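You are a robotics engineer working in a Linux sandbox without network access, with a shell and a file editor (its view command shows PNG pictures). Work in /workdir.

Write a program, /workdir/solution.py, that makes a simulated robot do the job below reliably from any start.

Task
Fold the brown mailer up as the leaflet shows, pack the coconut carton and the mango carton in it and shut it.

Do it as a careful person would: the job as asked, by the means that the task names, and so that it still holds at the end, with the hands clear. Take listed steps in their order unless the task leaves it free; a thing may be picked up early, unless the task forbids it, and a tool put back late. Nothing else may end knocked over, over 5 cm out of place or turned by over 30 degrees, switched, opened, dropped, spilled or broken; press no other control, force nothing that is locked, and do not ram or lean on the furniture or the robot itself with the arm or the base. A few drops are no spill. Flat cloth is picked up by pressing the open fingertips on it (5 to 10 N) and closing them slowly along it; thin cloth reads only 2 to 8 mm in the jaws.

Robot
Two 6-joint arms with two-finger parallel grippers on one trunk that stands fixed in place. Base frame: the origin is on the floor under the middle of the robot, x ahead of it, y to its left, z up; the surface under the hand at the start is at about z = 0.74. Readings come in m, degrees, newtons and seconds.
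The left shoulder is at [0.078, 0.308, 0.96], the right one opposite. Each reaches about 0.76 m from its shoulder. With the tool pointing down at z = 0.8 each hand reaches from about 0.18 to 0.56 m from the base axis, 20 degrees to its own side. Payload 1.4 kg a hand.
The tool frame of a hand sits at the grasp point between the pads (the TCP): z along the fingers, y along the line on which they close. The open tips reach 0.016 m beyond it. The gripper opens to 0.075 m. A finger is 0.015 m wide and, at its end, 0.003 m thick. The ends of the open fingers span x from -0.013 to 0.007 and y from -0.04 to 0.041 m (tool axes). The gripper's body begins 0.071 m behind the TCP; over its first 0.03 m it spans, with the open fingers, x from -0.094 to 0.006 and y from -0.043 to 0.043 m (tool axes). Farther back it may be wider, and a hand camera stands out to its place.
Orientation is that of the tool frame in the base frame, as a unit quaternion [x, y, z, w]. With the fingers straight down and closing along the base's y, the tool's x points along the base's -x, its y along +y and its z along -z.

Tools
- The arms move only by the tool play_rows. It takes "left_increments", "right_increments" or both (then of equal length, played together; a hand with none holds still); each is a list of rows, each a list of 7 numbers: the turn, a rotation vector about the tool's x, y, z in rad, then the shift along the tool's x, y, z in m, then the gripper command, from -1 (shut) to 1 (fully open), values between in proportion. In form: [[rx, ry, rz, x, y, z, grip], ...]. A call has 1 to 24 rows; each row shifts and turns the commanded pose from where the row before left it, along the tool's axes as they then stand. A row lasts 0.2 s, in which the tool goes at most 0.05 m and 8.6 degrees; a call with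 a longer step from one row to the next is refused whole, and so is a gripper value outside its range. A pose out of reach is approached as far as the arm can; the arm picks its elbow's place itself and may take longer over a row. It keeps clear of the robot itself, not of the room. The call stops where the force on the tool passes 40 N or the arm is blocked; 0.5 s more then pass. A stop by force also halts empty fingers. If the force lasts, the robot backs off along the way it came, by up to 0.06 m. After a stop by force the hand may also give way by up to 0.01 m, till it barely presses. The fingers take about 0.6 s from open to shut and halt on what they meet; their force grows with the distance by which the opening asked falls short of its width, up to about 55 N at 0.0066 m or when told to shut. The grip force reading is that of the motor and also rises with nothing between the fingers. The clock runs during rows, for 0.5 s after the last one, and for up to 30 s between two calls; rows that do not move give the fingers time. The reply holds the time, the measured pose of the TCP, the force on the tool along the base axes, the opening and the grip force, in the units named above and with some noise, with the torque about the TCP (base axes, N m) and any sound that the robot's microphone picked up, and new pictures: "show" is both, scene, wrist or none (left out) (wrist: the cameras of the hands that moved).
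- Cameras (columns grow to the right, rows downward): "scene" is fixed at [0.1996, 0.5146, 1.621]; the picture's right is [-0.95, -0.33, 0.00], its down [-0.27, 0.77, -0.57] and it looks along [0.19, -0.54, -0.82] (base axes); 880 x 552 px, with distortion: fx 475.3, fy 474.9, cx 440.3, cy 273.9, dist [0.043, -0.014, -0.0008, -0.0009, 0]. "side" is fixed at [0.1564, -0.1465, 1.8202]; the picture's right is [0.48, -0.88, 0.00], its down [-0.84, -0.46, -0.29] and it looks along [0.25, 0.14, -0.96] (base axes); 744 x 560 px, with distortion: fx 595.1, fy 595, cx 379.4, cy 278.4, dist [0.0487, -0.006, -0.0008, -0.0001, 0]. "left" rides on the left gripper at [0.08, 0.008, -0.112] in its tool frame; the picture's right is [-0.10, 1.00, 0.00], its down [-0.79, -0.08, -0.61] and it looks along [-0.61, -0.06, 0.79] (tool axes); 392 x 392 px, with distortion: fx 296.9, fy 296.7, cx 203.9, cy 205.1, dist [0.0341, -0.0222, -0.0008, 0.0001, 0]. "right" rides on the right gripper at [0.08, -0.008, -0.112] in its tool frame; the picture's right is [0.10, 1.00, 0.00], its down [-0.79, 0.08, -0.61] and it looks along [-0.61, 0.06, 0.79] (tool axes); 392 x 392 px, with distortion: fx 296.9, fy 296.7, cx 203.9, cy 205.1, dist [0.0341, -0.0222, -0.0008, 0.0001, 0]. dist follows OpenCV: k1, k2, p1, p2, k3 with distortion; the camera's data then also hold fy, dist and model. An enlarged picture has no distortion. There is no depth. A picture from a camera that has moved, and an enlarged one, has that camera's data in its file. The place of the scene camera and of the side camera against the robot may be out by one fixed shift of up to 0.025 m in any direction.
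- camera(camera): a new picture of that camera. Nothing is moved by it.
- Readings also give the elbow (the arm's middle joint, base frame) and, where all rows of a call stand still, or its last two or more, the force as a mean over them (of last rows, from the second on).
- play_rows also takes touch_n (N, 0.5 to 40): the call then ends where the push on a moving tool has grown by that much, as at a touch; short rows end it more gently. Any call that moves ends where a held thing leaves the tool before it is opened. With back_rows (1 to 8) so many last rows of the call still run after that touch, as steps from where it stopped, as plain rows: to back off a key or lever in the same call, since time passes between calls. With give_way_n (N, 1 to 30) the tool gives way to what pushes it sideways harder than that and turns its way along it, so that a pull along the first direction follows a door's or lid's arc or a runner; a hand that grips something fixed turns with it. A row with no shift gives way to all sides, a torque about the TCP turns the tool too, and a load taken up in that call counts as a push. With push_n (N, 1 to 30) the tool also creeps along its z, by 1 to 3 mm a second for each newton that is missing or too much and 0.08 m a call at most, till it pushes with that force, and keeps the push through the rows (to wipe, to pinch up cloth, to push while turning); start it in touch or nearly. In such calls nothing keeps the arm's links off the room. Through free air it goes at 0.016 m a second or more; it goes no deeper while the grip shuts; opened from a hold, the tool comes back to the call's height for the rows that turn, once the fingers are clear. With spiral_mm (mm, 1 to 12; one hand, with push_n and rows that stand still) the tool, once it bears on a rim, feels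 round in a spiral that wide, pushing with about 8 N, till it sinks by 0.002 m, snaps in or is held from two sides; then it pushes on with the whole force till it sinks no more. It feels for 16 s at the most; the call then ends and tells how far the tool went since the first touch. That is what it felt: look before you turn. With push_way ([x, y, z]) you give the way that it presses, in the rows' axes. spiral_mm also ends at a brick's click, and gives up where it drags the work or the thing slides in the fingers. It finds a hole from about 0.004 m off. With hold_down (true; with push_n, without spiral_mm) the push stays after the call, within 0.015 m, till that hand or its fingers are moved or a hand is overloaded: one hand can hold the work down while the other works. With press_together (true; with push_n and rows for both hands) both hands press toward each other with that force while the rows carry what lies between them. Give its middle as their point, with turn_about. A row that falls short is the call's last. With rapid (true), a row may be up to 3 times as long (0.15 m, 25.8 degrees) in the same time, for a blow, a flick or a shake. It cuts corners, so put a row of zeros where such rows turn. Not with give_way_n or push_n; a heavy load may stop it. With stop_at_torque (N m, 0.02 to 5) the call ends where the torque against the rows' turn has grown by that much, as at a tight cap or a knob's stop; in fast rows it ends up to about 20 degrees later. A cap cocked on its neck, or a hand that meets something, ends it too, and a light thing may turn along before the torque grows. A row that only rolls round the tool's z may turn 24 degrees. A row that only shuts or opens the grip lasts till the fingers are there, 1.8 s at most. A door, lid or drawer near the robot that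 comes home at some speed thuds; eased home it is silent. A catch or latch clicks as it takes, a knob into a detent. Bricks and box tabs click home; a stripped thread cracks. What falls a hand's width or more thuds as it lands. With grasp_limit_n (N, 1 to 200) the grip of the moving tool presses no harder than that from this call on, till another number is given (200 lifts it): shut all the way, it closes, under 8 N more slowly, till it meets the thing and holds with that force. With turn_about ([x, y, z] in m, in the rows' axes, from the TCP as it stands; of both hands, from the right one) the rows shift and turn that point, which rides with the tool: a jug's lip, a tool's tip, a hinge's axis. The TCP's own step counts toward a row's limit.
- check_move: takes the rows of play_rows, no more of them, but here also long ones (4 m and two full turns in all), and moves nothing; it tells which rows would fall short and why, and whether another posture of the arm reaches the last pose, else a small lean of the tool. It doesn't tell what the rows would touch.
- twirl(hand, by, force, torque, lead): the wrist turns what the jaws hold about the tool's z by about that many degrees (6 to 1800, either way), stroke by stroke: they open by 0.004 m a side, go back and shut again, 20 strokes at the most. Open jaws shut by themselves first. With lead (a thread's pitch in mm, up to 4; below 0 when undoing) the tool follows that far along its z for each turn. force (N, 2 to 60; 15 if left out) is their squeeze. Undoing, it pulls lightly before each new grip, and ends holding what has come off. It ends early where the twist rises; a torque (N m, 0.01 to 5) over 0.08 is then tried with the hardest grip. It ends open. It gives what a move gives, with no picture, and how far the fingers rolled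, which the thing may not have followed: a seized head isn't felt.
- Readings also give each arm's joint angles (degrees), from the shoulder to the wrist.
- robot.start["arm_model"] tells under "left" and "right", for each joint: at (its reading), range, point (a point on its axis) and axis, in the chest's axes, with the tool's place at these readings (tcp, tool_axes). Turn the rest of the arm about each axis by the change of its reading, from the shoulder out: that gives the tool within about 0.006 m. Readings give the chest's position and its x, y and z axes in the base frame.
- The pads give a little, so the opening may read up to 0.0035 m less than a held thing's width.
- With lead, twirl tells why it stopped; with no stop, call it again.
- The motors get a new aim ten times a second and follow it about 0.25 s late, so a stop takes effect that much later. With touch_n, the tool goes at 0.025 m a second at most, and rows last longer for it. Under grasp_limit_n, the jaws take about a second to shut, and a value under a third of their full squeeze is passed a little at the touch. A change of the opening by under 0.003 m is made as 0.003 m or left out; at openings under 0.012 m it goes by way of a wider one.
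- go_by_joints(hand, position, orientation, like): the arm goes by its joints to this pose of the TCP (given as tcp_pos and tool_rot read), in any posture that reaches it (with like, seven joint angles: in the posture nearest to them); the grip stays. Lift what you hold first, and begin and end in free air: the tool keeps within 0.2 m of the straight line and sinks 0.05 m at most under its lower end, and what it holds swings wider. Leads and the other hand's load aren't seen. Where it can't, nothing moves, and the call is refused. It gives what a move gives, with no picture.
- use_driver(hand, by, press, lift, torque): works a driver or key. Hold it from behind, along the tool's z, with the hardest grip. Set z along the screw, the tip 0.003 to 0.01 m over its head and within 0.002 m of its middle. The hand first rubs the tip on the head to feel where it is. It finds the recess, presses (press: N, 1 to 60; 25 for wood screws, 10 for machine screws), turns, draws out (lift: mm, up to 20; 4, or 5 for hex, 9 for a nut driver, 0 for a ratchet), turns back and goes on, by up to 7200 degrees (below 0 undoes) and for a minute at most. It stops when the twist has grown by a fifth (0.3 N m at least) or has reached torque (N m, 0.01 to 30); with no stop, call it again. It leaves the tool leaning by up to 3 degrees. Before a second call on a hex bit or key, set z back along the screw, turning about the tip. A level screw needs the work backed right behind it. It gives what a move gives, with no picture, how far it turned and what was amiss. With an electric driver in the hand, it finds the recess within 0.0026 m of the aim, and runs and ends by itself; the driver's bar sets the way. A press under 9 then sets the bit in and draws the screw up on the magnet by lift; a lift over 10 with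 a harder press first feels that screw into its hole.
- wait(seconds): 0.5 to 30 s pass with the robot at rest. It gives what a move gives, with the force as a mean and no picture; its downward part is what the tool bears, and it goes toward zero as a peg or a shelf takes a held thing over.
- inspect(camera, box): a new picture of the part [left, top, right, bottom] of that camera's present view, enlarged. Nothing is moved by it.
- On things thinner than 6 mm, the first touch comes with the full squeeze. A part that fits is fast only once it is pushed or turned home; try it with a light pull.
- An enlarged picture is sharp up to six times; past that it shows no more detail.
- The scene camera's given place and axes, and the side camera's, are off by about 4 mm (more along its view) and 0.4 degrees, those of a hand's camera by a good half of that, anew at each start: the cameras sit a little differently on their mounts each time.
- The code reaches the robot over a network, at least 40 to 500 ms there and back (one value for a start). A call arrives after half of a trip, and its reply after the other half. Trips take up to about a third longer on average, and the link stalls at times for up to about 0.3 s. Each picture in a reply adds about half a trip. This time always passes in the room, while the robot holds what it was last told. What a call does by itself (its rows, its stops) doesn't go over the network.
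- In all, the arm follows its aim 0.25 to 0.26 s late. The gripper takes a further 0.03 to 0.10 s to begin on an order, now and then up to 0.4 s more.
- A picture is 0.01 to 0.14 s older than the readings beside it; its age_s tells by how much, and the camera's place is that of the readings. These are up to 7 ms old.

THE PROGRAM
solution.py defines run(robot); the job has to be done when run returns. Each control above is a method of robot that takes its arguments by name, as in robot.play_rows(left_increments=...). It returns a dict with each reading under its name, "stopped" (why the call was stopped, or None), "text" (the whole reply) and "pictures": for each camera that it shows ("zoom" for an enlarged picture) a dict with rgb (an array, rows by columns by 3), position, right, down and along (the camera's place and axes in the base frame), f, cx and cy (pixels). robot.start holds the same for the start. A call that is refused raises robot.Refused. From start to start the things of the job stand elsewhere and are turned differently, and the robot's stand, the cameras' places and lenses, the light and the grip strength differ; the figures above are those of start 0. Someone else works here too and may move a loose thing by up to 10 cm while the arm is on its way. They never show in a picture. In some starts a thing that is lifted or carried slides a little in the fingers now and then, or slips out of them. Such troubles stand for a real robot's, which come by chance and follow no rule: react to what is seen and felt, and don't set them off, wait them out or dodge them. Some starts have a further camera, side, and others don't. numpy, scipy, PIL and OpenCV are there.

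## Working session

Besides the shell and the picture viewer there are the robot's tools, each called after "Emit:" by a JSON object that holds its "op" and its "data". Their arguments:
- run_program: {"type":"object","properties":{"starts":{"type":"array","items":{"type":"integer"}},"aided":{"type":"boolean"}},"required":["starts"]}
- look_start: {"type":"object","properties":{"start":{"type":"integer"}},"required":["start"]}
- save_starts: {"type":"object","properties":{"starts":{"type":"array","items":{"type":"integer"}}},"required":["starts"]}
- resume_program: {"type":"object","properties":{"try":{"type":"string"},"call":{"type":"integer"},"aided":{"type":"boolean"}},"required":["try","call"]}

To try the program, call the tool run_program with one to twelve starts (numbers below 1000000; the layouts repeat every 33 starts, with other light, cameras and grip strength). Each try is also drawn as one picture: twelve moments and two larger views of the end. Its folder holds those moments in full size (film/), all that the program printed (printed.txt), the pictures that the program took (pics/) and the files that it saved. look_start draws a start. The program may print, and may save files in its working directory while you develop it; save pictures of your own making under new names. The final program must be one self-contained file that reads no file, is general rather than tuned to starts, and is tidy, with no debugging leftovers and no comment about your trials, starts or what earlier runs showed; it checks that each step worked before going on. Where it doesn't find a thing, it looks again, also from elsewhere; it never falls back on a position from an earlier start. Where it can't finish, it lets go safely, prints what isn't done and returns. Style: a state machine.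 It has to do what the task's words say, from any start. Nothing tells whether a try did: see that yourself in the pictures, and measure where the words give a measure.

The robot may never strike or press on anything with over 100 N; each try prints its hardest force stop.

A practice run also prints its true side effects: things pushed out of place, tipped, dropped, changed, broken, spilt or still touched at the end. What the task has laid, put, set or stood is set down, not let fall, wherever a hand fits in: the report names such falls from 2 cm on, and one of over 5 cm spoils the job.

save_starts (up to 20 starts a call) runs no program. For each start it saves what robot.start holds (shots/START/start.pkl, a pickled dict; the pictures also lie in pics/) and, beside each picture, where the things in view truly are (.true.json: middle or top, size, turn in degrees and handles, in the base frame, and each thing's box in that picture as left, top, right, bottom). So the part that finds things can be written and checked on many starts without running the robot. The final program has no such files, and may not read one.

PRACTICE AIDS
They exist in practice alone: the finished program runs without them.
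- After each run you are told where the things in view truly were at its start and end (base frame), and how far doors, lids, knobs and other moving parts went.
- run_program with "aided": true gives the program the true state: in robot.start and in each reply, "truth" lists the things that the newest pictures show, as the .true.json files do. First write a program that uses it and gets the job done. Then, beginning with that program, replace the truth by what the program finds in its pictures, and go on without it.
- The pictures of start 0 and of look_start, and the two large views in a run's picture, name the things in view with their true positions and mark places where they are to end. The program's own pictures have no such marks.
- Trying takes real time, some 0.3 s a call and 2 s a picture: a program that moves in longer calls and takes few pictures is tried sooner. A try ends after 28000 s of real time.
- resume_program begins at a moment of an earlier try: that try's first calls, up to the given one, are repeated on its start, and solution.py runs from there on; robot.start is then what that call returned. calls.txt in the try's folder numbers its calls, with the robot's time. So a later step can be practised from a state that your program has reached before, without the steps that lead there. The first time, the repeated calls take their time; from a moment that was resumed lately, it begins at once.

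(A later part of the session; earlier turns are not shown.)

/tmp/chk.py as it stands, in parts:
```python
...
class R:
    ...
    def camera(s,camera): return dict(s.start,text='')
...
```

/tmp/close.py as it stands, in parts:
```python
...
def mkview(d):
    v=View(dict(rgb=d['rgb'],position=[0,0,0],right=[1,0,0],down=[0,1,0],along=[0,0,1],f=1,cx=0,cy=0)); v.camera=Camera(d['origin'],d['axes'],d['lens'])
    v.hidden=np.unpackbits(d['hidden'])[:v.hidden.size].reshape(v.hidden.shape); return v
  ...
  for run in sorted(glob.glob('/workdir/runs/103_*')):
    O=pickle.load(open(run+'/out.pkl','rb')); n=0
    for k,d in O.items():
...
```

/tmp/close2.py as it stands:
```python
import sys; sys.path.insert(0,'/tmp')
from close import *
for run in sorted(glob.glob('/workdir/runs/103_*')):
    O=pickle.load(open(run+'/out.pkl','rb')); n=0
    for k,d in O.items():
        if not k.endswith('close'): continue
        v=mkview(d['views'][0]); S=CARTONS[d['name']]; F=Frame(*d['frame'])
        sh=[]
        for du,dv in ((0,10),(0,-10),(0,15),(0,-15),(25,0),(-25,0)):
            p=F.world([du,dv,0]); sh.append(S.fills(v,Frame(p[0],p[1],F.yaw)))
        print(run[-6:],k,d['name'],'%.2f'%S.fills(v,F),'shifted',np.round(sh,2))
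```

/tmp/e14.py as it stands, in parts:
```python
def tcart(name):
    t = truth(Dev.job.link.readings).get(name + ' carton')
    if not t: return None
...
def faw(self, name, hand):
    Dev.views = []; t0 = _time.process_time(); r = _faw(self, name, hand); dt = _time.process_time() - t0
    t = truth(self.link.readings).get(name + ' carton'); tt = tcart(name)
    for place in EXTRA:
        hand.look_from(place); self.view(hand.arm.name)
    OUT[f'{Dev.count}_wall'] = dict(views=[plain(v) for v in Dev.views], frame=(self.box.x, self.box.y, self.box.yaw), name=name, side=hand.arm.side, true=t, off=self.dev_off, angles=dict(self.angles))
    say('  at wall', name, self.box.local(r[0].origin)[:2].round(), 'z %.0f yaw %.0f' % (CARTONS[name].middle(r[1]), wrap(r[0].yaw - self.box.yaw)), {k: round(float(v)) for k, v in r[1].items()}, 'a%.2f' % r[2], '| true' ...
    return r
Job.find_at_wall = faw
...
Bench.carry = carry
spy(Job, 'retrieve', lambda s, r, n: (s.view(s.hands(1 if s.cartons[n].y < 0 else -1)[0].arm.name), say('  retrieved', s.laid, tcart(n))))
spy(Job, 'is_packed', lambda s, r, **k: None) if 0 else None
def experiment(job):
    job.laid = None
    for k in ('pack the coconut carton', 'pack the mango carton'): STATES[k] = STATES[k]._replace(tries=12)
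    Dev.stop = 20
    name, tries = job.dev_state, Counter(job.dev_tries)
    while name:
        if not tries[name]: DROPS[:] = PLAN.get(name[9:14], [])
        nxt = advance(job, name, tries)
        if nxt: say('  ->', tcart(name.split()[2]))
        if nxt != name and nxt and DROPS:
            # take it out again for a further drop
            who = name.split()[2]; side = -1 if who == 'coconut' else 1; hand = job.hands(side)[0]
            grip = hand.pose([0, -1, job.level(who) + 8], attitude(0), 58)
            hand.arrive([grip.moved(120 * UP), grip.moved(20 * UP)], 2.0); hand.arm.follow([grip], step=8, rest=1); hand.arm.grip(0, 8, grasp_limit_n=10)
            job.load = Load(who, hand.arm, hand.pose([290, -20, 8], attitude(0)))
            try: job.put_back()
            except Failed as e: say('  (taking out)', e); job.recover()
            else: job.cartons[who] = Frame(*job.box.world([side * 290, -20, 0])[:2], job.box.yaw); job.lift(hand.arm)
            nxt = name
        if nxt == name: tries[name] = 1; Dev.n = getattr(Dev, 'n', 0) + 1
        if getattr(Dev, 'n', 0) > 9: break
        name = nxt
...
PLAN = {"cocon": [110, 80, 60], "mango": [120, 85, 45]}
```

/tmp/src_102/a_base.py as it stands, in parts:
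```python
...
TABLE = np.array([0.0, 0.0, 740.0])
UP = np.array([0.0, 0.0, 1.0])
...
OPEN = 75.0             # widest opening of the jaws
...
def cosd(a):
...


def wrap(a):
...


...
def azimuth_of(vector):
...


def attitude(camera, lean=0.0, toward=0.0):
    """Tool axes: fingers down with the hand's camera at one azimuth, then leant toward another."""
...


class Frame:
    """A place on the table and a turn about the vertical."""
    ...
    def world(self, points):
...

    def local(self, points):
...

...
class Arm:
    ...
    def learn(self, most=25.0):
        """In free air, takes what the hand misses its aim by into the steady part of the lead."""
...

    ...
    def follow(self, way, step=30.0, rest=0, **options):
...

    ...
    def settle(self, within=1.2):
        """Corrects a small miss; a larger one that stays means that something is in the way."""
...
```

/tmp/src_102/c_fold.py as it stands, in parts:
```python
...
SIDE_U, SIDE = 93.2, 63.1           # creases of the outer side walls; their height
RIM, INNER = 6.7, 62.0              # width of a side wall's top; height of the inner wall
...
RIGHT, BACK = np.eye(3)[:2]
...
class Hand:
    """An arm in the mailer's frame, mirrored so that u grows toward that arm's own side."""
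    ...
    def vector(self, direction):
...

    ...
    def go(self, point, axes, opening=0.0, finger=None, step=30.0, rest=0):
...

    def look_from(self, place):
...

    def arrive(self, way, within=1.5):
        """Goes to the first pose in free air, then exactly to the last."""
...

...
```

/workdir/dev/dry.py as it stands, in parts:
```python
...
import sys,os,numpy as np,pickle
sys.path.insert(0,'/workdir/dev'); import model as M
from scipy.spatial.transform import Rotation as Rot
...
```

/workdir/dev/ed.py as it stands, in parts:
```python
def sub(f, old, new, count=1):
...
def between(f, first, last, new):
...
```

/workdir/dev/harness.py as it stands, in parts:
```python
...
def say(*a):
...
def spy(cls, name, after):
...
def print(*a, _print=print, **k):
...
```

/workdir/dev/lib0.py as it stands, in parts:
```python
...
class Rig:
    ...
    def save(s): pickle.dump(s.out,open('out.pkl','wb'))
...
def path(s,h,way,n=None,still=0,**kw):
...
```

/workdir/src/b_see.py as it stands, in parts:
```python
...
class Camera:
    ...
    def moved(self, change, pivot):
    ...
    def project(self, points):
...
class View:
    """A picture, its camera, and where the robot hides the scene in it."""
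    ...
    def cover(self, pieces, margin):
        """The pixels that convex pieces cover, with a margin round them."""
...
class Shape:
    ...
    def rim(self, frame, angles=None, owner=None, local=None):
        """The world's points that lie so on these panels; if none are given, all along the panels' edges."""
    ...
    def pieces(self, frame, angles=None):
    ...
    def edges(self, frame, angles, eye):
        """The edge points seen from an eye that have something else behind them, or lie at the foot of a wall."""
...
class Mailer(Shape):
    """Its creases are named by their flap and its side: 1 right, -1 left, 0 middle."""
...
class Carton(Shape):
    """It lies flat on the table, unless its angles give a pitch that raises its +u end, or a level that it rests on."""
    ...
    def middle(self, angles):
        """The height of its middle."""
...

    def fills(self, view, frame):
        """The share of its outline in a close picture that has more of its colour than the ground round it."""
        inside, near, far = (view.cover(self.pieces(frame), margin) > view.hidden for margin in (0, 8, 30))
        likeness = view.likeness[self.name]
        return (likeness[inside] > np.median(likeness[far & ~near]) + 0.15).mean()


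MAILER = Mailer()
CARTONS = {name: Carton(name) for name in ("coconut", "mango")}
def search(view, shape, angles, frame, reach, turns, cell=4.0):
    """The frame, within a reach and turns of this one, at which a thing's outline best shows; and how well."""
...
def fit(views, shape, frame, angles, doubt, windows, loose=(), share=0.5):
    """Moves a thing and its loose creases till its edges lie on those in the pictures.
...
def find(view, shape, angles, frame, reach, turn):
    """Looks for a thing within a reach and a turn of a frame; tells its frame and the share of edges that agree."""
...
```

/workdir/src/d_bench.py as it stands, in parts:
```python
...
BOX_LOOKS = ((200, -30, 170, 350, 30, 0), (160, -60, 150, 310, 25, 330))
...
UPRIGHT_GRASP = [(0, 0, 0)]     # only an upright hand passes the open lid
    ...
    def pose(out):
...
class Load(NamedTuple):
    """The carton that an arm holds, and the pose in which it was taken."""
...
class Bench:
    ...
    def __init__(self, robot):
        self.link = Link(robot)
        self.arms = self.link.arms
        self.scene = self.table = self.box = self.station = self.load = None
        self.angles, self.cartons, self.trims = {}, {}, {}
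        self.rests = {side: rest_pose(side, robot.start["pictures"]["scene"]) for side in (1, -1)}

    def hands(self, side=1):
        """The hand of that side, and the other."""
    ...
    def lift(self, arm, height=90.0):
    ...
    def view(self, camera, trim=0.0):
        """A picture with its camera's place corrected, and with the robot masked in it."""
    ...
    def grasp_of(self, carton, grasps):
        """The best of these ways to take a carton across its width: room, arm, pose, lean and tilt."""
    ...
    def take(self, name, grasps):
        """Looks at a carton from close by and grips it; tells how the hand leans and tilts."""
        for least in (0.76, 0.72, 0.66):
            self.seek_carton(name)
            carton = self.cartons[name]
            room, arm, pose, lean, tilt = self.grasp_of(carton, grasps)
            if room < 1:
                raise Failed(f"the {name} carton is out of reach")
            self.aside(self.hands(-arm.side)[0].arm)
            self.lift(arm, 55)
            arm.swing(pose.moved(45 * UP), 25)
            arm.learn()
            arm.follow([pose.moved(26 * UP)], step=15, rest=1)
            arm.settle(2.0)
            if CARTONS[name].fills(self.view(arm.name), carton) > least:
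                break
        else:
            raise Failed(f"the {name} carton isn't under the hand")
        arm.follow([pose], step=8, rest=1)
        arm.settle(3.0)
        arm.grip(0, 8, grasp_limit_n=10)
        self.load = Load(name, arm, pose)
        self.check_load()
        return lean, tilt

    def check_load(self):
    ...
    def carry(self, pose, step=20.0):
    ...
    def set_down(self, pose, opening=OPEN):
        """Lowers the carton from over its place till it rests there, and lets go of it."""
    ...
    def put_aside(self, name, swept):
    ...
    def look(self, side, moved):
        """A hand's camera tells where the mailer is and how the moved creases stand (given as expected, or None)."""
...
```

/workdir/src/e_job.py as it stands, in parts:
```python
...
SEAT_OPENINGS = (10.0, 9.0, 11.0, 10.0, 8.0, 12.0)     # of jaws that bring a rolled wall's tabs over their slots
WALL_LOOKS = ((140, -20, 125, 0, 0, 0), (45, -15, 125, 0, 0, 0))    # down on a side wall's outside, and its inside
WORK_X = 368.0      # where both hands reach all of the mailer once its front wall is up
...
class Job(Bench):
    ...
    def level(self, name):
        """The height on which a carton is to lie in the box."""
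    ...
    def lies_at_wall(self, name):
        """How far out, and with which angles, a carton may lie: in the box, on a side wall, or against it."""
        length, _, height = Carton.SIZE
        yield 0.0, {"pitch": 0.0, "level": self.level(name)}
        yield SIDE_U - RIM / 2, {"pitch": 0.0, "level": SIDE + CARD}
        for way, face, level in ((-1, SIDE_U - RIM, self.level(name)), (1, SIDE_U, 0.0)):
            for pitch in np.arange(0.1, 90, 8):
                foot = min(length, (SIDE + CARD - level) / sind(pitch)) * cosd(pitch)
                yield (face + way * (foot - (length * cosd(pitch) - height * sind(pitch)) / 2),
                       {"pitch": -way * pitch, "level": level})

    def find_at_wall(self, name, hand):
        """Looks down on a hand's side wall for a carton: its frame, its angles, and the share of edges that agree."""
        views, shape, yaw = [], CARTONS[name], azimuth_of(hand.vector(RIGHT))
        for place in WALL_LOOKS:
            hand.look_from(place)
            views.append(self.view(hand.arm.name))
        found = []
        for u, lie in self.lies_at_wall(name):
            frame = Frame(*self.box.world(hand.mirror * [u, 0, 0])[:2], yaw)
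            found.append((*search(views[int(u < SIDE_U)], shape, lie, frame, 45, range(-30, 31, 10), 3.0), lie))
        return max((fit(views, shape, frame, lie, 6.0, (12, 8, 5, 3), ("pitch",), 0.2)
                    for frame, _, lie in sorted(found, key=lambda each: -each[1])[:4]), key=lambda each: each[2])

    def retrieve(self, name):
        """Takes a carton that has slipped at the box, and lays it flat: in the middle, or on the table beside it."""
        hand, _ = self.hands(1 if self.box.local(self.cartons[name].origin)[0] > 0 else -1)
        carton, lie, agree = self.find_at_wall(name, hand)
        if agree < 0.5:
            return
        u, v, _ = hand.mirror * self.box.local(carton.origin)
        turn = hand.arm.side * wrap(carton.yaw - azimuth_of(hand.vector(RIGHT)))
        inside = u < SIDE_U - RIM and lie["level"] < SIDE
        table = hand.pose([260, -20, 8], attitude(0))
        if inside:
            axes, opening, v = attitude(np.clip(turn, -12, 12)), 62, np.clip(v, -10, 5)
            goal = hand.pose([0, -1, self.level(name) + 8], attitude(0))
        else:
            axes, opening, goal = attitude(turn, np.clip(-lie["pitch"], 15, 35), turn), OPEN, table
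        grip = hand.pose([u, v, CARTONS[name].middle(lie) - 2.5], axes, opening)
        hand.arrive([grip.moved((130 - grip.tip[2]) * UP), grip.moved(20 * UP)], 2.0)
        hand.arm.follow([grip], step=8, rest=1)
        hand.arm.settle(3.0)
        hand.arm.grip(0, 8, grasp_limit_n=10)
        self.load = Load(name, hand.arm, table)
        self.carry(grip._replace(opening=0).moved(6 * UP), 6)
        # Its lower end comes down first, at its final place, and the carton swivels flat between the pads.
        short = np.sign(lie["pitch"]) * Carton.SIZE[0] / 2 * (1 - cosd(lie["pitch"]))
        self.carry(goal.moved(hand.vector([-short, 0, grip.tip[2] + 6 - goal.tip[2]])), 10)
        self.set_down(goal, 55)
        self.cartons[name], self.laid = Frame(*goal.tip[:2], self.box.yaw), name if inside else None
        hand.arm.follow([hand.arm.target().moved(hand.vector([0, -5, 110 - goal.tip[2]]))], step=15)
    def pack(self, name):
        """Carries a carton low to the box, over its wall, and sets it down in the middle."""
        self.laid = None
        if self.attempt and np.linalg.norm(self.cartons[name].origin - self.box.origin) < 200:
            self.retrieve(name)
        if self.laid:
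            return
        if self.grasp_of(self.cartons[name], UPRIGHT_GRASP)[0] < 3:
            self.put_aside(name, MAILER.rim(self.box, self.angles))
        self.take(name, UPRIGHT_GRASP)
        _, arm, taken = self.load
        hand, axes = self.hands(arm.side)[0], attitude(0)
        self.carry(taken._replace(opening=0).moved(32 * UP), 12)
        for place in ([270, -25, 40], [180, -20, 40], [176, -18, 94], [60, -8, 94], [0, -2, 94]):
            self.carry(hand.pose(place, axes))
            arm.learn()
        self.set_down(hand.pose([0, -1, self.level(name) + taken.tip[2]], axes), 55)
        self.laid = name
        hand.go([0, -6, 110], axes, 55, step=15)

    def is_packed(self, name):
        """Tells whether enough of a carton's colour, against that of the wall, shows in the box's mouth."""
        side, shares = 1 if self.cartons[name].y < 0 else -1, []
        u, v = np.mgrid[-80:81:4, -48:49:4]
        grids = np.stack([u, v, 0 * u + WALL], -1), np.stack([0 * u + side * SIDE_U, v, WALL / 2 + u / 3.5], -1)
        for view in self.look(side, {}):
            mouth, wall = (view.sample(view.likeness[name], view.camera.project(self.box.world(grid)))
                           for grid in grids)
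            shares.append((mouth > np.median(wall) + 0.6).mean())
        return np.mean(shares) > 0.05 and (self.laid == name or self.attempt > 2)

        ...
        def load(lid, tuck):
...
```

View /tmp/v.png

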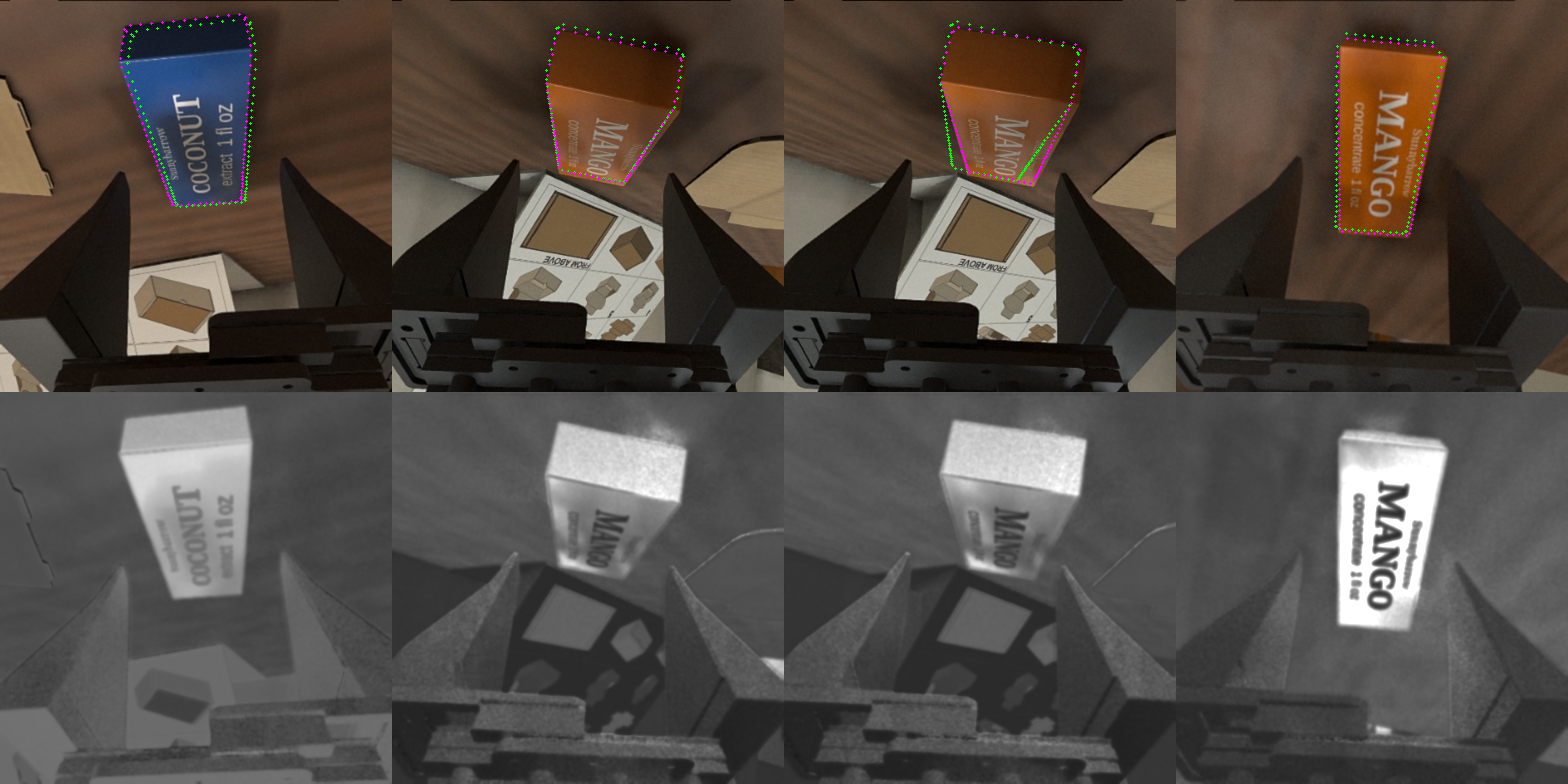

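```bash
cd /workdir && python - <<'EOF'
from PIL import Image
fs=[f'/workdir/runs/105_start732438/pics/{n}_right.png' for n in (956,959,962,966)]
W=Image.new('RGB',(392*4,392))
for i,f in enumerate(fs): W.paste(Image.open(f),(392*i,0))
W.save('/tmp/v.png')
EOF
```

```text
(no output)
```

View /tmp/v.png

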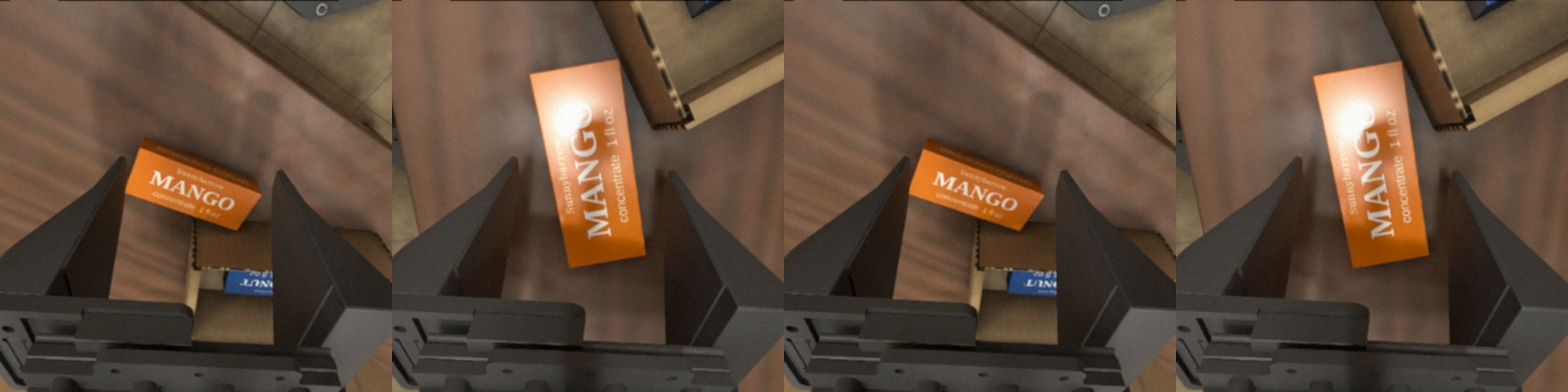

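```bash
cd /workdir && cat > /tmp/p4.py <<'EOF'
import sys; sys.path.insert(0,'/workdir/dev')
from ed import *
between('b_see.py','    def fills(self, view, frame):','MAILER = Mailer()','''    def fills(self, view, frame):
        """The share of its outline in a close picture that stands out from the ground, by its colour or by glare."""
        inside, near, far = (view.cover(self.pieces(frame), margin) > view.hidden for margin in (0, 8, 30))
        hue, light = (image[inside] - np.median(image[far & ~near]) for image in (view.likeness[self.name], view.light))
        return ((hue > 0.15) | (light > 0.5)).mean()


''')
between('e_job.py','    def find_at_wall(','    def is_packed(','''    def find_at_wall(self, name, hand):
        """Looks down on a hand's side wall for a carton: its frame, its angles, and the share of edges that agree."""
        shape, yaw, views, found = CARTONS[name], azimuth_of(hand.vector(RIGHT)), [], []
        for place in WALL_LOOKS:
            hand.look_from(place)
            views.append(self.view(hand.arm.name))
        for u, lie in self.lies_at_wall(name):
            frame = Frame(*self.box.world(hand.mirror * [u, 0, 0])[:2], yaw)
            found.append((*search(views[int(u > SIDE_U)], shape, lie, frame, 45, range(-30, 31, 10), 3.0), lie))
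        return max((fit(views, shape, frame, lie, 6.0, (12, 8, 5, 3), ("pitch",), 0.2)
                    for frame, _, lie in sorted(found, key=lambda each: -each[1])[:4]), key=lambda each: each[2])

    def retrieve(self, name, hand, carton, lie):
        """Takes a carton that has slipped at the box and lays it flat: in its middle, or on the table beside it."""
        u, v, _ = hand.mirror * self.box.local(carton.origin)
        turn, pitch = hand.arm.side * wrap(carton.yaw - azimuth_of(hand.vector(RIGHT))), lie["pitch"]
        inside, table = u < SIDE_U - RIM and lie["level"] < SIDE, hand.pose([260, -20, 8], attitude(0))
        if inside:
            axes, opening, v = attitude(np.clip(turn, -12, 12)), 62, np.clip(v, -10, 5)
        else:
            axes, opening = attitude(turn, np.clip(-pitch, 15, 35), turn), OPEN
        grip = hand.pose([u, v, CARTONS[name].middle(lie) - 2.5], axes, opening)
        hand.arrive([grip.moved((125 - grip.tip[2]) * UP), grip.moved(20 * UP)], 2.0)
        self.pick(Load(name, hand.arm, table), grip)
        self.carry(grip._replace(opening=0).moved(6 * UP), 6)
        # Its lower end comes down first, at its final place, and the carton swivels flat between the pads.
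        short = np.sign(pitch) * Carton.SIZE[0] / 2 * (1 - cosd(pitch))
        self.carry(hand.pose([(0 if inside else 260) - short, -1 if inside else -20, grip.tip[2] + 6], attitude(0)), 10)
        if inside:
            self.lay_in(hand)
        else:
            self.set_down(table)
            self.cartons[name] = Frame(*table.tip[:2], self.box.yaw)

    def lay_in(self, hand):
        """Sets the carton down in the middle of the box, and backs out."""
        name, _, taken = self.load
        self.set_down(hand.pose([0, -1, self.level(name) + taken.tip[2]], attitude(0)), 55)
        self.laid, self.cartons[name] = name, Frame(*taken.tip[:2], self.box.yaw)
        hand.go([0, -6, 110], attitude(0), 55, step=15)

    def pack(self, name):
        """Carries a carton low to the box, over its wall, and sets it down in the middle."""
        place, self.laid = self.box.local(self.cartons[name].origin), None
        if self.attempt and np.linalg.norm(place) < 200:
            hand, _ = self.hands(1 if place[0] > 0 else -1)
            carton, lie, agree = self.find_at_wall(name, hand)
            if agree > 0.5:
                self.retrieve(name, hand, carton, lie)
            if self.laid:
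                return
            self.lift(hand.arm)
            hand.look_from(BOX_LOOKS[0])
        if self.grasp_of(self.cartons[name], UPRIGHT_GRASP)[0] < 3:
            self.put_aside(name, MAILER.rim(self.box, self.angles))
        self.take(name, UPRIGHT_GRASP)
        _, arm, taken = self.load
        hand, _ = self.hands(arm.side)
        self.carry(taken._replace(opening=0).moved(32 * UP), 12)
        for place in ([270, -25, 40], [180, -20, 40], [176, -18, 94], [60, -8, 94], [0, -2, 94]):
            self.carry(hand.pose(place, attitude(0)))
            arm.learn()
        self.lay_in(hand)

''')
sub('d_bench.py','''        arm.follow([pose], step=8, rest=1)
        arm.settle(3.0)
        arm.grip(0, 8, grasp_limit_n=10)
        self.load = Load(name, arm, pose)
        self.check_load()
        return lean, tilt
''','''        self.pick(Load(name, arm, pose), pose)
        return lean, tilt

    def pick(self, load, pose):
        """Lowers the open hand round a carton, and grips it lightly."""
        load.arm.follow([pose], step=8, rest=1)
        load.arm.settle(3.0)
        load.arm.grip(0, 8, grasp_limit_n=10)
        self.load = load
        self.check_load()
''')
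sub('e_job.py','''((140, -20, 125, 0, 0, 0), (45, -15, 125, 0, 0, 0))    # down on a side wall's outside, and its inside''',
'''((45, -15, 125, 0, 0, 0), (140, -20, 125, 0, 0, 0))    # down on a side wall's inside, and its outside''')
EOF
python /tmp/p4.py && python /tmp/close2.py | awk 'NR<8 || NR>26'
cat > /tmp/c3.py <<'EOF'
import sys,json; sys.path.insert(0,'/tmp')
from close import *
from PIL import Image
for n in (959,966):
    b=f'/workdir/runs/105_start732438/pics/{n}_right'
    d=json.load(open(b+'.json')); d=d.get('camera',d) if isinstance(d.get('camera'),dict) else d
    d['rgb']=np.array(Image.open(b+'.png').convert('RGB')); v=View(d)
    S=CARTONS['mango']; F,a=find(v,S,{},Frame(411,-133,0),60,90)
    print(F.x,F.y,F.yaw,a,S.fills(v,F),[round(S.fills(v,Frame(*F.world([0,dv,0])[:2],F.yaw)),2) for dv in (-15,15,60)])
EOF
python /tmp/c3.py
```

```text
189389 40_close coconut 0.05 shifted [0.13 0.   0.17 0.   0.08 0.12]
189389 46_close coconut 0.93 shifted [0.78 0.73 0.67 0.64 0.96 0.64]
189389 496_close coconut 1.00 shifted [0.8  0.8  0.69 0.71 0.88 0.73]
189389 519_close mango 0.99 shifted [0.81 0.81 0.71 0.7  0.87 0.77]
398881 40_close coconut 0.98 shifted [0.76 0.86 0.65 0.75 0.9  0.86]
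398881 55_close mango 0.98 shifted [0.83 0.77 0.73 0.64 0.98 0.75]
398881 62_close mango 0.95 shifted [0.88 0.7  0.77 0.58 0.9  0.72]
732438 42_close coconut 1.00 shifted [0.84 0.82 0.74 0.71 0.74 0.9 ]
732438 551_close coconut 0.99 shifted [0.84 0.78 0.73 0.67 0.87 0.72]
732438 575_close mango 0.97 shifted [0.88 0.76 0.79 0.65 0.9  0.78]
732455 39_close coconut 1.00 shifted [0.82 0.79 0.72 0.69 0.94 0.78]
732455 59_close mango 0.98 shifted [0.81 0.88 0.73 0.78 0.8  0.87]
732455 488_close coconut 1.00 shifted [0.82 0.79 0.72 0.69 0.88 0.76]
732455 512_close mango 0.99 shifted [0.84 0.8  0.72 0.67 0.86 0.79]
889504 39_close coconut 0.99 shifted [0.82 0.77 0.71 0.67 0.91 0.81]
889504 59_close mango 0.99 shifted [0.81 0.83 0.69 0.72 0.9  0.8 ]
889504 501_close coconut 0.99 shifted [0.82 0.78 0.72 0.69 0.87 0.81]
889504 532_close coconut 0.98 shifted [0.84 0.8  0.77 0.7  0.88 0.83]
889504 559_close mango 0.99 shifted [0.86 0.83 0.75 0.7  0.87 0.78]
408.27891933238243 -124.72487419636215 -79.06842259728575 0.6688311688311688 0.9866257003433941 [np.float64(0.73), np.float64(0.8), np.float64(0.23)]
406.9279942847918 -125.90155582942276 -77.32784727923291 0.5909090909090909 0.9902900763358778 [np.float64(0.7), np.float64(0.8), np.float64(0.21)]
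```

```bash
cd /workdir && cat > /tmp/p5.py <<'EOF'
import sys; sys.path.insert(0,'/workdir/dev')
from ed import *
sub('d_bench.py','(0.76, 0.72, 0.66)','(0.8, 0.7, 0.5)')
sub('d_bench.py','''        self.angles, self.cartons, self.trims = {}, {}, {}
''','''        self.angles, self.cartons, self.trims = {}, {}, {}
        self.carrier = 1        # the side of the hand that last held a carton
''')
sub('d_bench.py','''        self.load = load
        self.check_load()''','''        self.load, self.carrier = load, load.arm.side
        self.check_load()''')
sub('e_job.py','''name, Frame(*taken.tip[:2], self.box.yaw)
        hand.go(''','''name, self.box
        hand.go(''')
sub('e_job.py','''        place, self.laid = self.box.local(self.cartons[name].origin), None
        if self.attempt and np.linalg.norm(place) < 200:
            hand, _ = self.hands(1 if place[0] > 0 else -1)
''','''        self.laid = None
        if self.attempt and np.linalg.norm(self.cartons[name].origin - self.box.origin) < 200:
            hand, _ = self.hands(self.carrier)
''')
sub('e_job.py','''        side, shares = 1 if self.cartons[name].y < 0 else -1, []
''','''        side, shares = self.carrier, []
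''')
EOF
python /tmp/p5.py
python - <<'EOF'
s=open('/tmp/e14.py').read()
s=s.replace("spy(Job, 'retrieve', lambda s, r, n: (s.view(s.hands(1 if s.cartons[n].y < 0 else -1)[0].arm.name), say('  retrieved', s.laid, tcart(n))))","spy(Job, 'retrieve', lambda s, r, n, h, *a: (s.view(h.arm.name), say('  retrieved', s.laid, tcart(n))))")
s=s.replace("    job.laid = None\n","    job.laid = None; job.carrier = 1\n")
s=s.replace("            else: job.cartons[who] = Frame(*job.box.world([side * 290, -20, 0])[:2], job.box.yaw); job.lift(hand.arm)","            else: job.cartons[who] = Frame(*job.box.world([side * 290, -20, 0])[:2], job.box.yaw); job.lift(hand.arm); job.look(side, {})")
s=s.replace("hand.arrive([grip.moved(120 * UP), grip.moved(20 * UP)], 2.0); hand.arm.follow([grip], step=8, rest=1); hand.arm.grip(0, 8, grasp_limit_n=10)","hand.look_from(BOX_LOOKS[0]); hand.arrive([grip.moved(95 * UP), grip.moved(20 * UP)], 2.0); hand.arm.follow([grip], step=8, rest=1); hand.arm.grip(0, 8, grasp_limit_n=10)")
import re
s=re.sub(r'^PLAN = .*','PLAN = {"cocon": [], "mango": [120, 88, 70, 45]}',s,flags=re.M)
open('/tmp/e14.py','w').write(s)
EOF
python dev/build.py /tmp/e14.py 103_start732438:18 103_start889504:18 103_start189389:18 103_start732455:18; python -c "import ast;ast.parse(open('/workdir/solution.py').read())"
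```

```text
resume try 103_start732438 call 544
resume try 103_start889504 call 494
resume try 103_start189389 call 489
resume try 103_start732455 call 481
```

Emit:
{"op": "resume_program", "data": {"try": "103_start732438", "call": 544, "aided": true}}

```text
start 732438: the program ran to its end; ended at 1982 s after 364 calls; force stops 0; side effects: none; picture: runs/106_start732438/film.png
truly, at the start (base frame, m): brown mailer middle [0.466, -0.097, 0.741], turned -122.0 degrees; coconut carton middle [0.612, 0.204, 0.75], turned -109.0 degrees; brown mailer inside top [0.469, -0.099, 0.743], turned -122.0 degrees; mango carton middle [0.536, -0.446, 0.75], turned -73.0 degrees; brown mailer right inner wall middle [0.363, -0.262, 0.741], turned to 0.0 degrees (shut 90.0, open 0.0); brown mailer right wall top middle [0.382, -0.233, 0.741], turned to 0.0 degrees (shut 90.0, open 0.0); brown mailer right outer wall middle [0.4, -0.204, 0.741], turned to -0.0 degrees (shut 90.0, open 0.0)
truly, at the end (base frame, m): brown mailer middle [0.396, 0.013, 0.741], turned -85.0 degrees; coconut carton middle [0.389, 0.013, 0.753], turned -88.0 degrees; brown mailer inside top [0.4, 0.013, 0.743], turned -85.0 degrees; mango carton middle [0.392, -0.077, 0.817], turned 96.0 degrees; brown mailer right wall top middle [0.404, -0.077, 0.805], turned to 87.5 degrees (shut 90.0, open 0.0); brown mailer left lid wing middle [0.445, 0.123, 0.86], turned to 0.6 degrees (shut 90.0, open 0.0); brown mailer right lid wing middle [0.464, -0.087, 0.86], turned to 0.0 degrees (shut 90.0, open 0.0); brown mailer right outer wall middle [0.404, -0.081, 0.773], turned to 89.6 degrees (shut 90.0, open 0.0); brown mailer left wall top middle [0.388, 0.102, 0.805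], turned to 89.9 degrees (shut 90.0, open 0.0); brown mailer right inner wall middle [0.403, -0.073, 0.774], turned to 91.8 degrees (shut 90.0, open 0.0); brown mailer left outer wall middle [0.387, 0.106, 0.773], turned to 89.6 degrees (shut 90.0, open 0.0); brown mailer left inner wall middle [0.388, 0.099, 0.774], turned to 89.5 degrees (shut 90.0, open 0.0); brown mailer left back ear middle [0.419, 0.105, 0.772], turned to 89.5 degrees (shut 90.0, open 0.0); brown mailer tuck flap middle [0.458, 0.018, 0.942], turned to -0.5 degrees (shut 90.0, open 0.0); brown mailer lid middle [0.455, 0.018, 0.859], turned to -1.5 degrees (shut 90.0, open 0.0); brown mailer front wall middle [0.339, 0.008, 0.773], turned to 89.9 degrees (shut 90.0, open 0.0)
truly, parts that move: brown mailer right inner wall turns from 90 (shut) to 0 (open) degrees: 0 at the start, 0 to 91.8 on the way, 91.8 at the end; brown mailer right wall top turns from 90 (shut) to 0 (open) degrees: 0 at the start, 0 to 87.6 on the way, 87.5 at the end; brown mailer right outer wall turns from 90 (shut) to 0 (open) degrees: -0 at the start, -0 to 89.6 on the way, 89.6 at the end; brown mailer left wall top turns from 90 (shut) to 0 (open) degrees: 89.9 at the start, 89.9 to 89.9 on the way, 89.9 at the end; brown mailer left lid wing turns from 90 (shut) to 0 (open) degrees: 0.6 at the start, 0.6 to 0.6 on the way, 0.6 at the end; brown mailer left front ear turns from 90 (shut) to 0 (open) degrees: 89.5 at the start, 89.5 to 89.5 on the way, 89.5 at the end; brown mailer right lid wing turns from 90 (shut) to 0 (open) degrees: 0 at the start, 0 to 0 on the way, 0 at the end; brown mailer left outer wall turns from 90 (shut) to 0 (open) degrees: 89.6 at the start, 89.6 to 89.6 on the way, 89.6 at the end
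```

```bash
cd /workdir && cut -c1-200 runs/106_start732438/log.txt | head -90
```

```text
18 pack the coconut carton #544 1203s
  took coconut left (0, 0) gap 45.2
  look L [391 8 -87] off -1 3 -0.3 a0.52  
  -> uvz [ 2. -5. 13.] yaw -2 tilt 0 z [0.743, 0.764]
19 pack the mango carton #569 1256s
  took mango right (0, 0) gap 45.2
#583 1293s r tip 175 -18 95 |e -1 0 1 |F 1 -0 0 |g 35 STOP stopped in row 4 (right hand): the held thing left the tool; the comma heard: thud [395 9 1 -86/0] back=89 beR=90 front=90 inR=92 outL=90 out
  TROUBLE the mango carton isn't in the hand #584
  look R [393 6 -87] off 0 1 0.4 a0.70  
  -> uvz [175. -13.  10.] yaw 2 tilt 0 z [0.74, 0.761]
19 pack the mango carton (again) #596 1316s
  at wall mango [ 4. 40.] z 34 yaw -4 {'pitch': 180, 'level': 24} a0.49 | true uvz [175. -13.  10.] yaw 2 tilt 0 z [0.74, 0.761] 1s
  took mango right (0, 0) gap 45.2
  DROP at 120
  TROUBLE the mango carton isn't in the hand #619
  look R [393 5 -87] off 1 0 0.1 a0.56  
  -> uvz [125.  -9.  48.] yaw -1 tilt 48 z [0.74, 0.835]
19 pack the mango carton (again) #629 1393s
  at wall mango [126. -11.] z 47 yaw -0 {'pitch': -49, 'level': 0} a0.90 | true uvz [125. -10.  47.] yaw 1 tilt 48 z [0.74, 0.835] 1s
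#639 1415s r tip 224 -13 50 |e -54 7 -1 |F -0 -1 -1 |g 32 STOP stopped in row 11 (right hand): the held thing left the tool; the comm  [395 10 1 -86/0] beL=90 beR=90 feL=90 inL=90 inR=92 outL=90 outR=
  TROUBLE the mango carton isn't in the hand #640
  look R [393 6 -87] off 1 0 0.1 a0.70  
  -> uvz [178.  -7.  10.] yaw -2 tilt 0 z [0.74, 0.761]
19 pack the mango carton (again) #652 1435s
  took mango right (0, 0) gap 45.2
  DROP at 88
  TROUBLE the mango carton isn't in the hand #670
  look R [393 5 -86] off 1 -0 0.2 a0.59  
  -> uvz [ 89. -11.  77.] yaw 1 tilt 3 z [0.804, 0.83]
19 pack the mango carton (again) #680 1502s
  at wall mango [ 43. -17.] z 76 yaw 3 {'pitch': 61, 'level': 24} a0.35 | true uvz [ 89. -11.  77.] yaw 1 tilt 3 z [0.804, 0.83] 1s
  TROUBLE the mango carton isn't to be seen #708
  look R [393 4 -87] off 1 -1 -0.0 a0.57  
  -> uvz [ 88. -11.  77.] yaw 2 tilt 3 z [0.804, 0.83]
19 pack the mango carton (again) #718 1582s
  at wall mango [ 47. -19.] z 74 yaw 2 {'pitch': 54, 'level': 24} a0.37 | true uvz [ 88. -11.  77.] yaw 2 tilt 3 z [0.804, 0.83] 1s
  TROUBLE the mango carton isn't to be seen #746
  look R [393 4 -87] off 1 -1 0.1 a0.55  
  -> uvz [ 88. -11.  77.] yaw 2 tilt 3 z [0.804, 0.83]
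19 pack the mango carton (again) #756 1662s
  at wall mango [ 47. -20.] z 73 yaw 2 {'pitch': 54, 'level': 24} a0.38 | true uvz [ 88. -11.  77.] yaw 2 tilt 3 z [0.804, 0.83] 1s
  TROUBLE the mango carton isn't to be seen #784
  look R [393 4 -87] off 0 -1 0.1 a0.55  
  -> uvz [ 88. -11.  77.] yaw 2 tilt 3 z [0.804, 0.83]
19 pack the mango carton (again) #794 1742s
  at wall mango [ 48. -16.] z 74 yaw 3 {'pitch': 54, 'level': 24} a0.44 | true uvz [ 88. -11.  77.] yaw 2 tilt 3 z [0.804, 0.83] 1s
  TROUBLE the mango carton isn't to be seen #822
  look R [393 4 -87] off 1 -1 -0.0 a0.54  
  -> uvz [ 88. -11.  77.] yaw 2 tilt 3 z [0.804, 0.83]
19 pack the mango carton (again) #832 1822s
  at wall mango [ 48. -26.] z 74 yaw -0 {'pitch': 55, 'level': 24} a0.31 | true uvz [ 88. -11.  77.] yaw 2 tilt 3 z [0.804, 0.83] 1s
  TROUBLE the mango carton isn't to be seen #860
  look R [393 4 -87] off 0 -1 0.1 a0.55  
  -> uvz [ 88. -11.  77.] yaw 2 tilt 3 z [0.804, 0.83]
19 pack the mango carton (again) #870 1902s
  at wall mango [ 44. -15.] z 73 yaw 4 {'pitch': 54, 'level': 24} a0.47 | true uvz [85. -9. 77.] yaw 3 tilt 3 z [0.804, 0.83] 1s
  TROUBLE the mango carton isn't to be seen #898
  look R [394 7 -85] off 0 -1 0.0 a0.53  
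  -> uvz [ 88. -11.  77.] yaw 1 tilt 3 z [0.804, 0.83]
```

```bash
cd /workdir && cat > /tmp/wall.py <<'EOF'
import sys; sys.path.insert(0,'/tmp')
from close import *
import time
class A: pass
tiles=[]
for run in sorted(glob.glob('/workdir/runs/10[5-9]_*')+glob.glob('/workdir/runs/11[0-9]_*')):
    try: O=pickle.load(open(run+'/out.pkl','rb'))
    except: continue
    for k,d in O.items():
        if not k.endswith('_wall'): continue
        views=[mkview(v) for v in d['views'][:2]]
        if '105_' in run: views=views[::-1]
        job=object.__new__(Job); job.box=Frame(*d['frame']); job.angles=d['angles']
        arm=A(); arm.side=d['side']; arm.name='x'; hand=Hand(arm,job.box); hand.look_from=lambda p: None
        it=iter(views); job.view=lambda n: next(it)
        t0=time.time(); c,lie,agree=job.find_at_wall(d['name'],hand); t=d['true']; S=CARTONS[d['name']]
        tl=job.box.local(np.array(t['centre'])*1000-TABLE+[*d['off'][:2],0]) if t else None
        print(run[14:17],k,d['name'],job.box.local(c.origin)[:2].round(),'z%.0f'%S.middle(lie),'p%.0f'%lie['pitch'],'a%.2f'%agree,'| true',t and tl.round(),t and t['tilt'],'%.1fs'%(time.time()-t0))
        if len(sys.argv)>1 and k.split('_')[0] in sys.argv[1:]:
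            ims=[]
            for v in views:
                im=v.rgb.copy(); e=S.edges(c,lie,v.camera.origin)
                for p in v.camera.project(e.points[e.free]): cv2.circle(im,(int(p[0]),int(p[1])),1,(0,255,0),-1)
                ims.append(im)
            tiles.append(np.vstack(ims))
if tiles: cv2.imwrite('/tmp/v.png',np.hstack(tiles)[...,::-1])
EOF
python /tmp/wall.py 600 633 684 619
```

```text
105 575_wall coconut [-115.  -14.] z51 p-58 a0.97 | true [-114.  -15.   51.] 58 1.2s
105 619_wall coconut [-69. -12.] z55 p60 a0.64 | true [-69. -12.  56.] 62 1.1s
105 640_wall coconut [-69. -11.] z55 p61 a0.55 | true [-69. -11.  55.] 62 1.2s
105 683_wall coconut [4. 1.] z19 p6 a0.96 | true [ 3.  1. 13.] 0 1.1s
105 750_wall coconut [-57. -11.] z49 p47 a0.90 | true [-55. -11.  49.] 46 1.1s
105 806_wall mango [ -4. -37.] z34 p-0 a0.32 | true [ 98. -97.  10.] 0 1.1s
105 841_wall mango [ -3. -37.] z34 p-0 a0.27 | true [ 98. -97.  10.] 0 1.1s
105 877_wall mango [  1. -37.] z34 p0 a0.40 | true [ 99. -97.  10.] 0 1.2s
106 600_wall mango [ 4. 40.] z34 p180 a0.49 | true [175. -13.  10.] 0 1.1s
106 633_wall mango [126. -11.] z47 p-49 a0.90 | true [125. -10.  47.] 48 1.1s
106 684_wall mango [ 43. -17.] z76 p61 a0.35 | true [ 89. -11.  77.] 3 1.1s
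106 722_wall mango [ 47. -19.] z74 p54 a0.37 | true [ 88. -11.  77.] 3 1.0s
106 760_wall mango [ 47. -20.] z73 p54 a0.38 | true [ 88. -11.  77.] 3 1.1s
106 798_wall mango [ 48. -16.] z74 p54 a0.44 | true [ 88. -11.  77.] 3 1.0s
106 836_wall mango [ 48. -26.] z74 p55 a0.31 | true [ 88. -11.  77.] 3 1.1s
106 874_wall mango [ 44. -15.] z73 p54 a0.47 | true [85. -9. 77.] 3 1.1s
```

View /tmp/v.png

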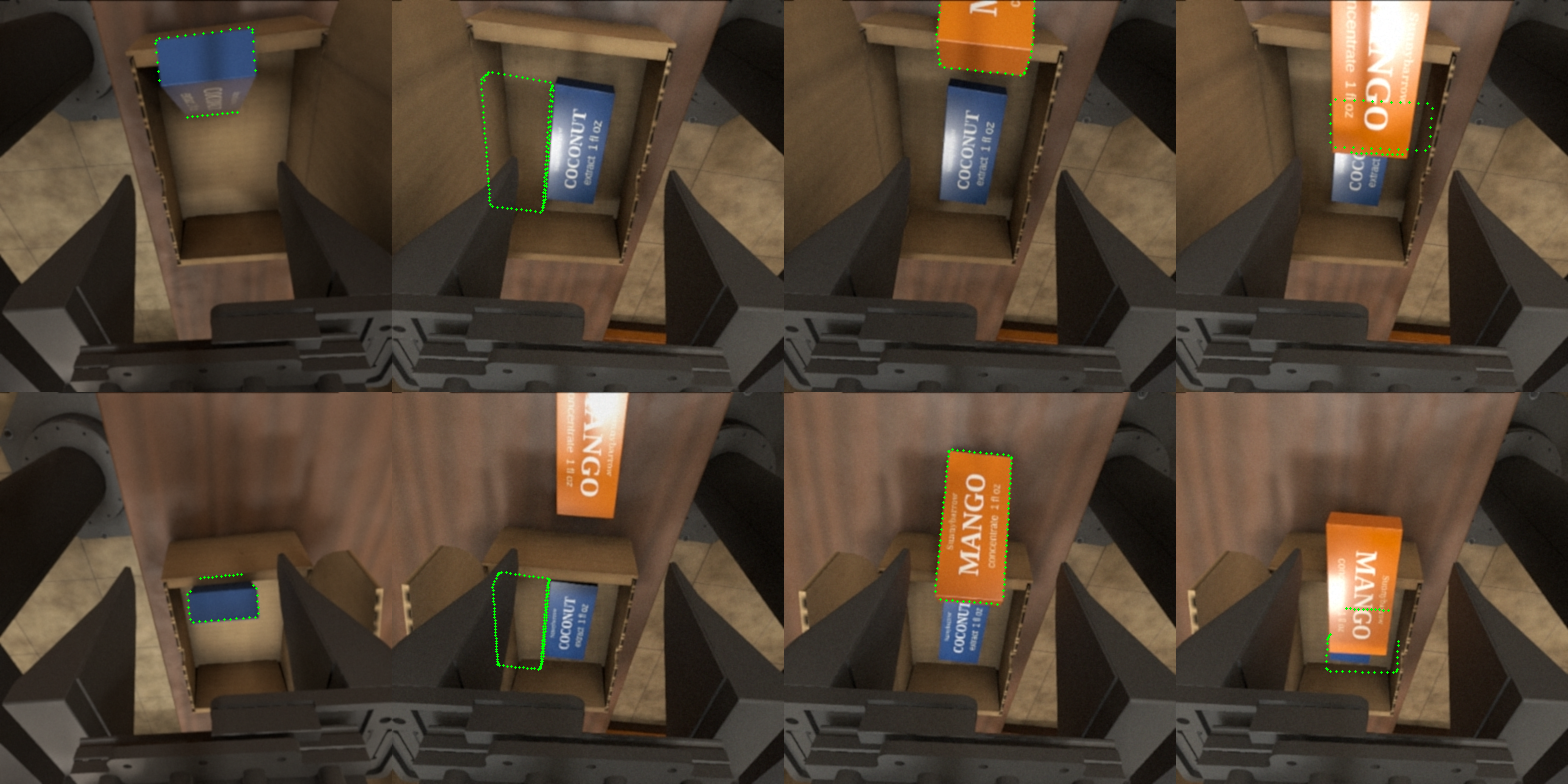

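```bash
cd /workdir && cat > /tmp/p6.py <<'EOF'
import sys; sys.path.insert(0,'/workdir/dev')
from ed import *
between('b_see.py','    def fills(self, view, frame):','MAILER = Mailer()','''    def fills(self, views, frame, angles=None):
        """The share of its outline in close pictures that stands out from the ground, by its colour or by glare."""
        filled, count = 0, 1
        for view in views:
            inside, near, far = (view.cover(self.pieces(frame, angles), margin) > view.hidden for margin in (0, 8, 30))
            if inside.any() and (far & ~near).any():
                hue, light = (image[inside] - np.median(image[far & ~near])
                              for image in (view.likeness[self.name], view.light))
                filled, count = filled + ((hue > 0.15) | (light > 0.5)).sum(), count + len(hue)
        return filled / count


''')
sub('d_bench.py','fills(self.view(arm.name), carton)','fills([self.view(arm.name)], carton)')
between('e_job.py','    def find_at_wall(','    def retrieve(','''    def find_at_wall(self, name, hand):
        """Looks down on a hand's side wall for a carton: its frame, its angles, and how well they fit the pictures."""
        shape, yaw, views, found = CARTONS[name], azimuth_of(hand.vector(RIGHT)), [], []
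        for place in WALL_LOOKS:
            hand.look_from(place)
            views.append(self.view(hand.arm.name))
        for u, lie in self.lies_at_wall(name):
            frame = Frame(*self.box.world(hand.mirror * [u, 0, 0])[:2], yaw)
            for reach, turns in ((45, range(-30, 31, 10)), (12, (-5, 0, 5))):
                frame, _ = search(views[int(u > SIDE_U - RIM)], shape, lie, frame, reach, turns, 3.0)
            frame, _, agree = fit(views, shape, frame, lie, 6.0, (12, 8, 5, 3), share=0.2)
            found.append((frame, lie, agree * shape.fills(views, frame, lie)))
        return max(found, key=lambda each: each[2])

''')
sub('e_job.py','np.arange(0.1, 90, 8)','np.arange(0.1, 91, 5)')
EOF
python /tmp/p6.py; python /tmp/wall.py
```

```text
105 575_wall coconut [-116.  -14.] z50 p-55 a0.87 | true [-114.  -15.   51.] 58 3.8s
105 619_wall coconut [-69. -12.] z55 p60 a0.60 | true [-69. -12.  56.] 62 3.4s
105 640_wall coconut [-69. -12.] z55 p60 a0.57 | true [-69. -11.  55.] 62 3.4s
105 683_wall coconut [4. 1.] z18 p5 a0.93 | true [ 3.  1. 13.] 0 3.8s
105 750_wall coconut [-56. -11.] z48 p45 a0.81 | true [-55. -11.  49.] 46 3.6s
105 806_wall mango [ 75. -37.] z69 p45 a0.10 | true [ 98. -97.  10.] 0 3.5s
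105 841_wall mango [ 86. -68.] z63 p35 a0.16 | true [ 98. -97.  10.] 0 3.5s
105 877_wall mango [ 92. -38.] z78 p85 a0.16 | true [ 99. -97.  10.] 0 3.9s
106 600_wall mango [128. -14.] z32 p-25 a0.27 | true [175. -13.  10.] 0 3.4s
106 633_wall mango [127. -11.] z48 p-50 a0.92 | true [125. -10.  47.] 48 3.4s
106 684_wall mango [ 90. -11.] z76 p0 a0.63 | true [ 89. -11.  77.] 3 3.5s
106 722_wall mango [ 88. -11.] z76 p0 a0.50 | true [ 88. -11.  77.] 3 3.6s
106 760_wall mango [ 88. -11.] z76 p0 a0.59 | true [ 88. -11.  77.] 3 3.6s
106 798_wall mango [ 88. -11.] z76 p0 a0.55 | true [ 88. -11.  77.] 3 3.4s
106 836_wall mango [ 88. -12.] z76 p0 a0.53 | true [ 88. -11.  77.] 3 3.4s
106 874_wall mango [85. -8.] z76 p0 a0.48 | true [85. -9. 77.] 3 3.6s
```

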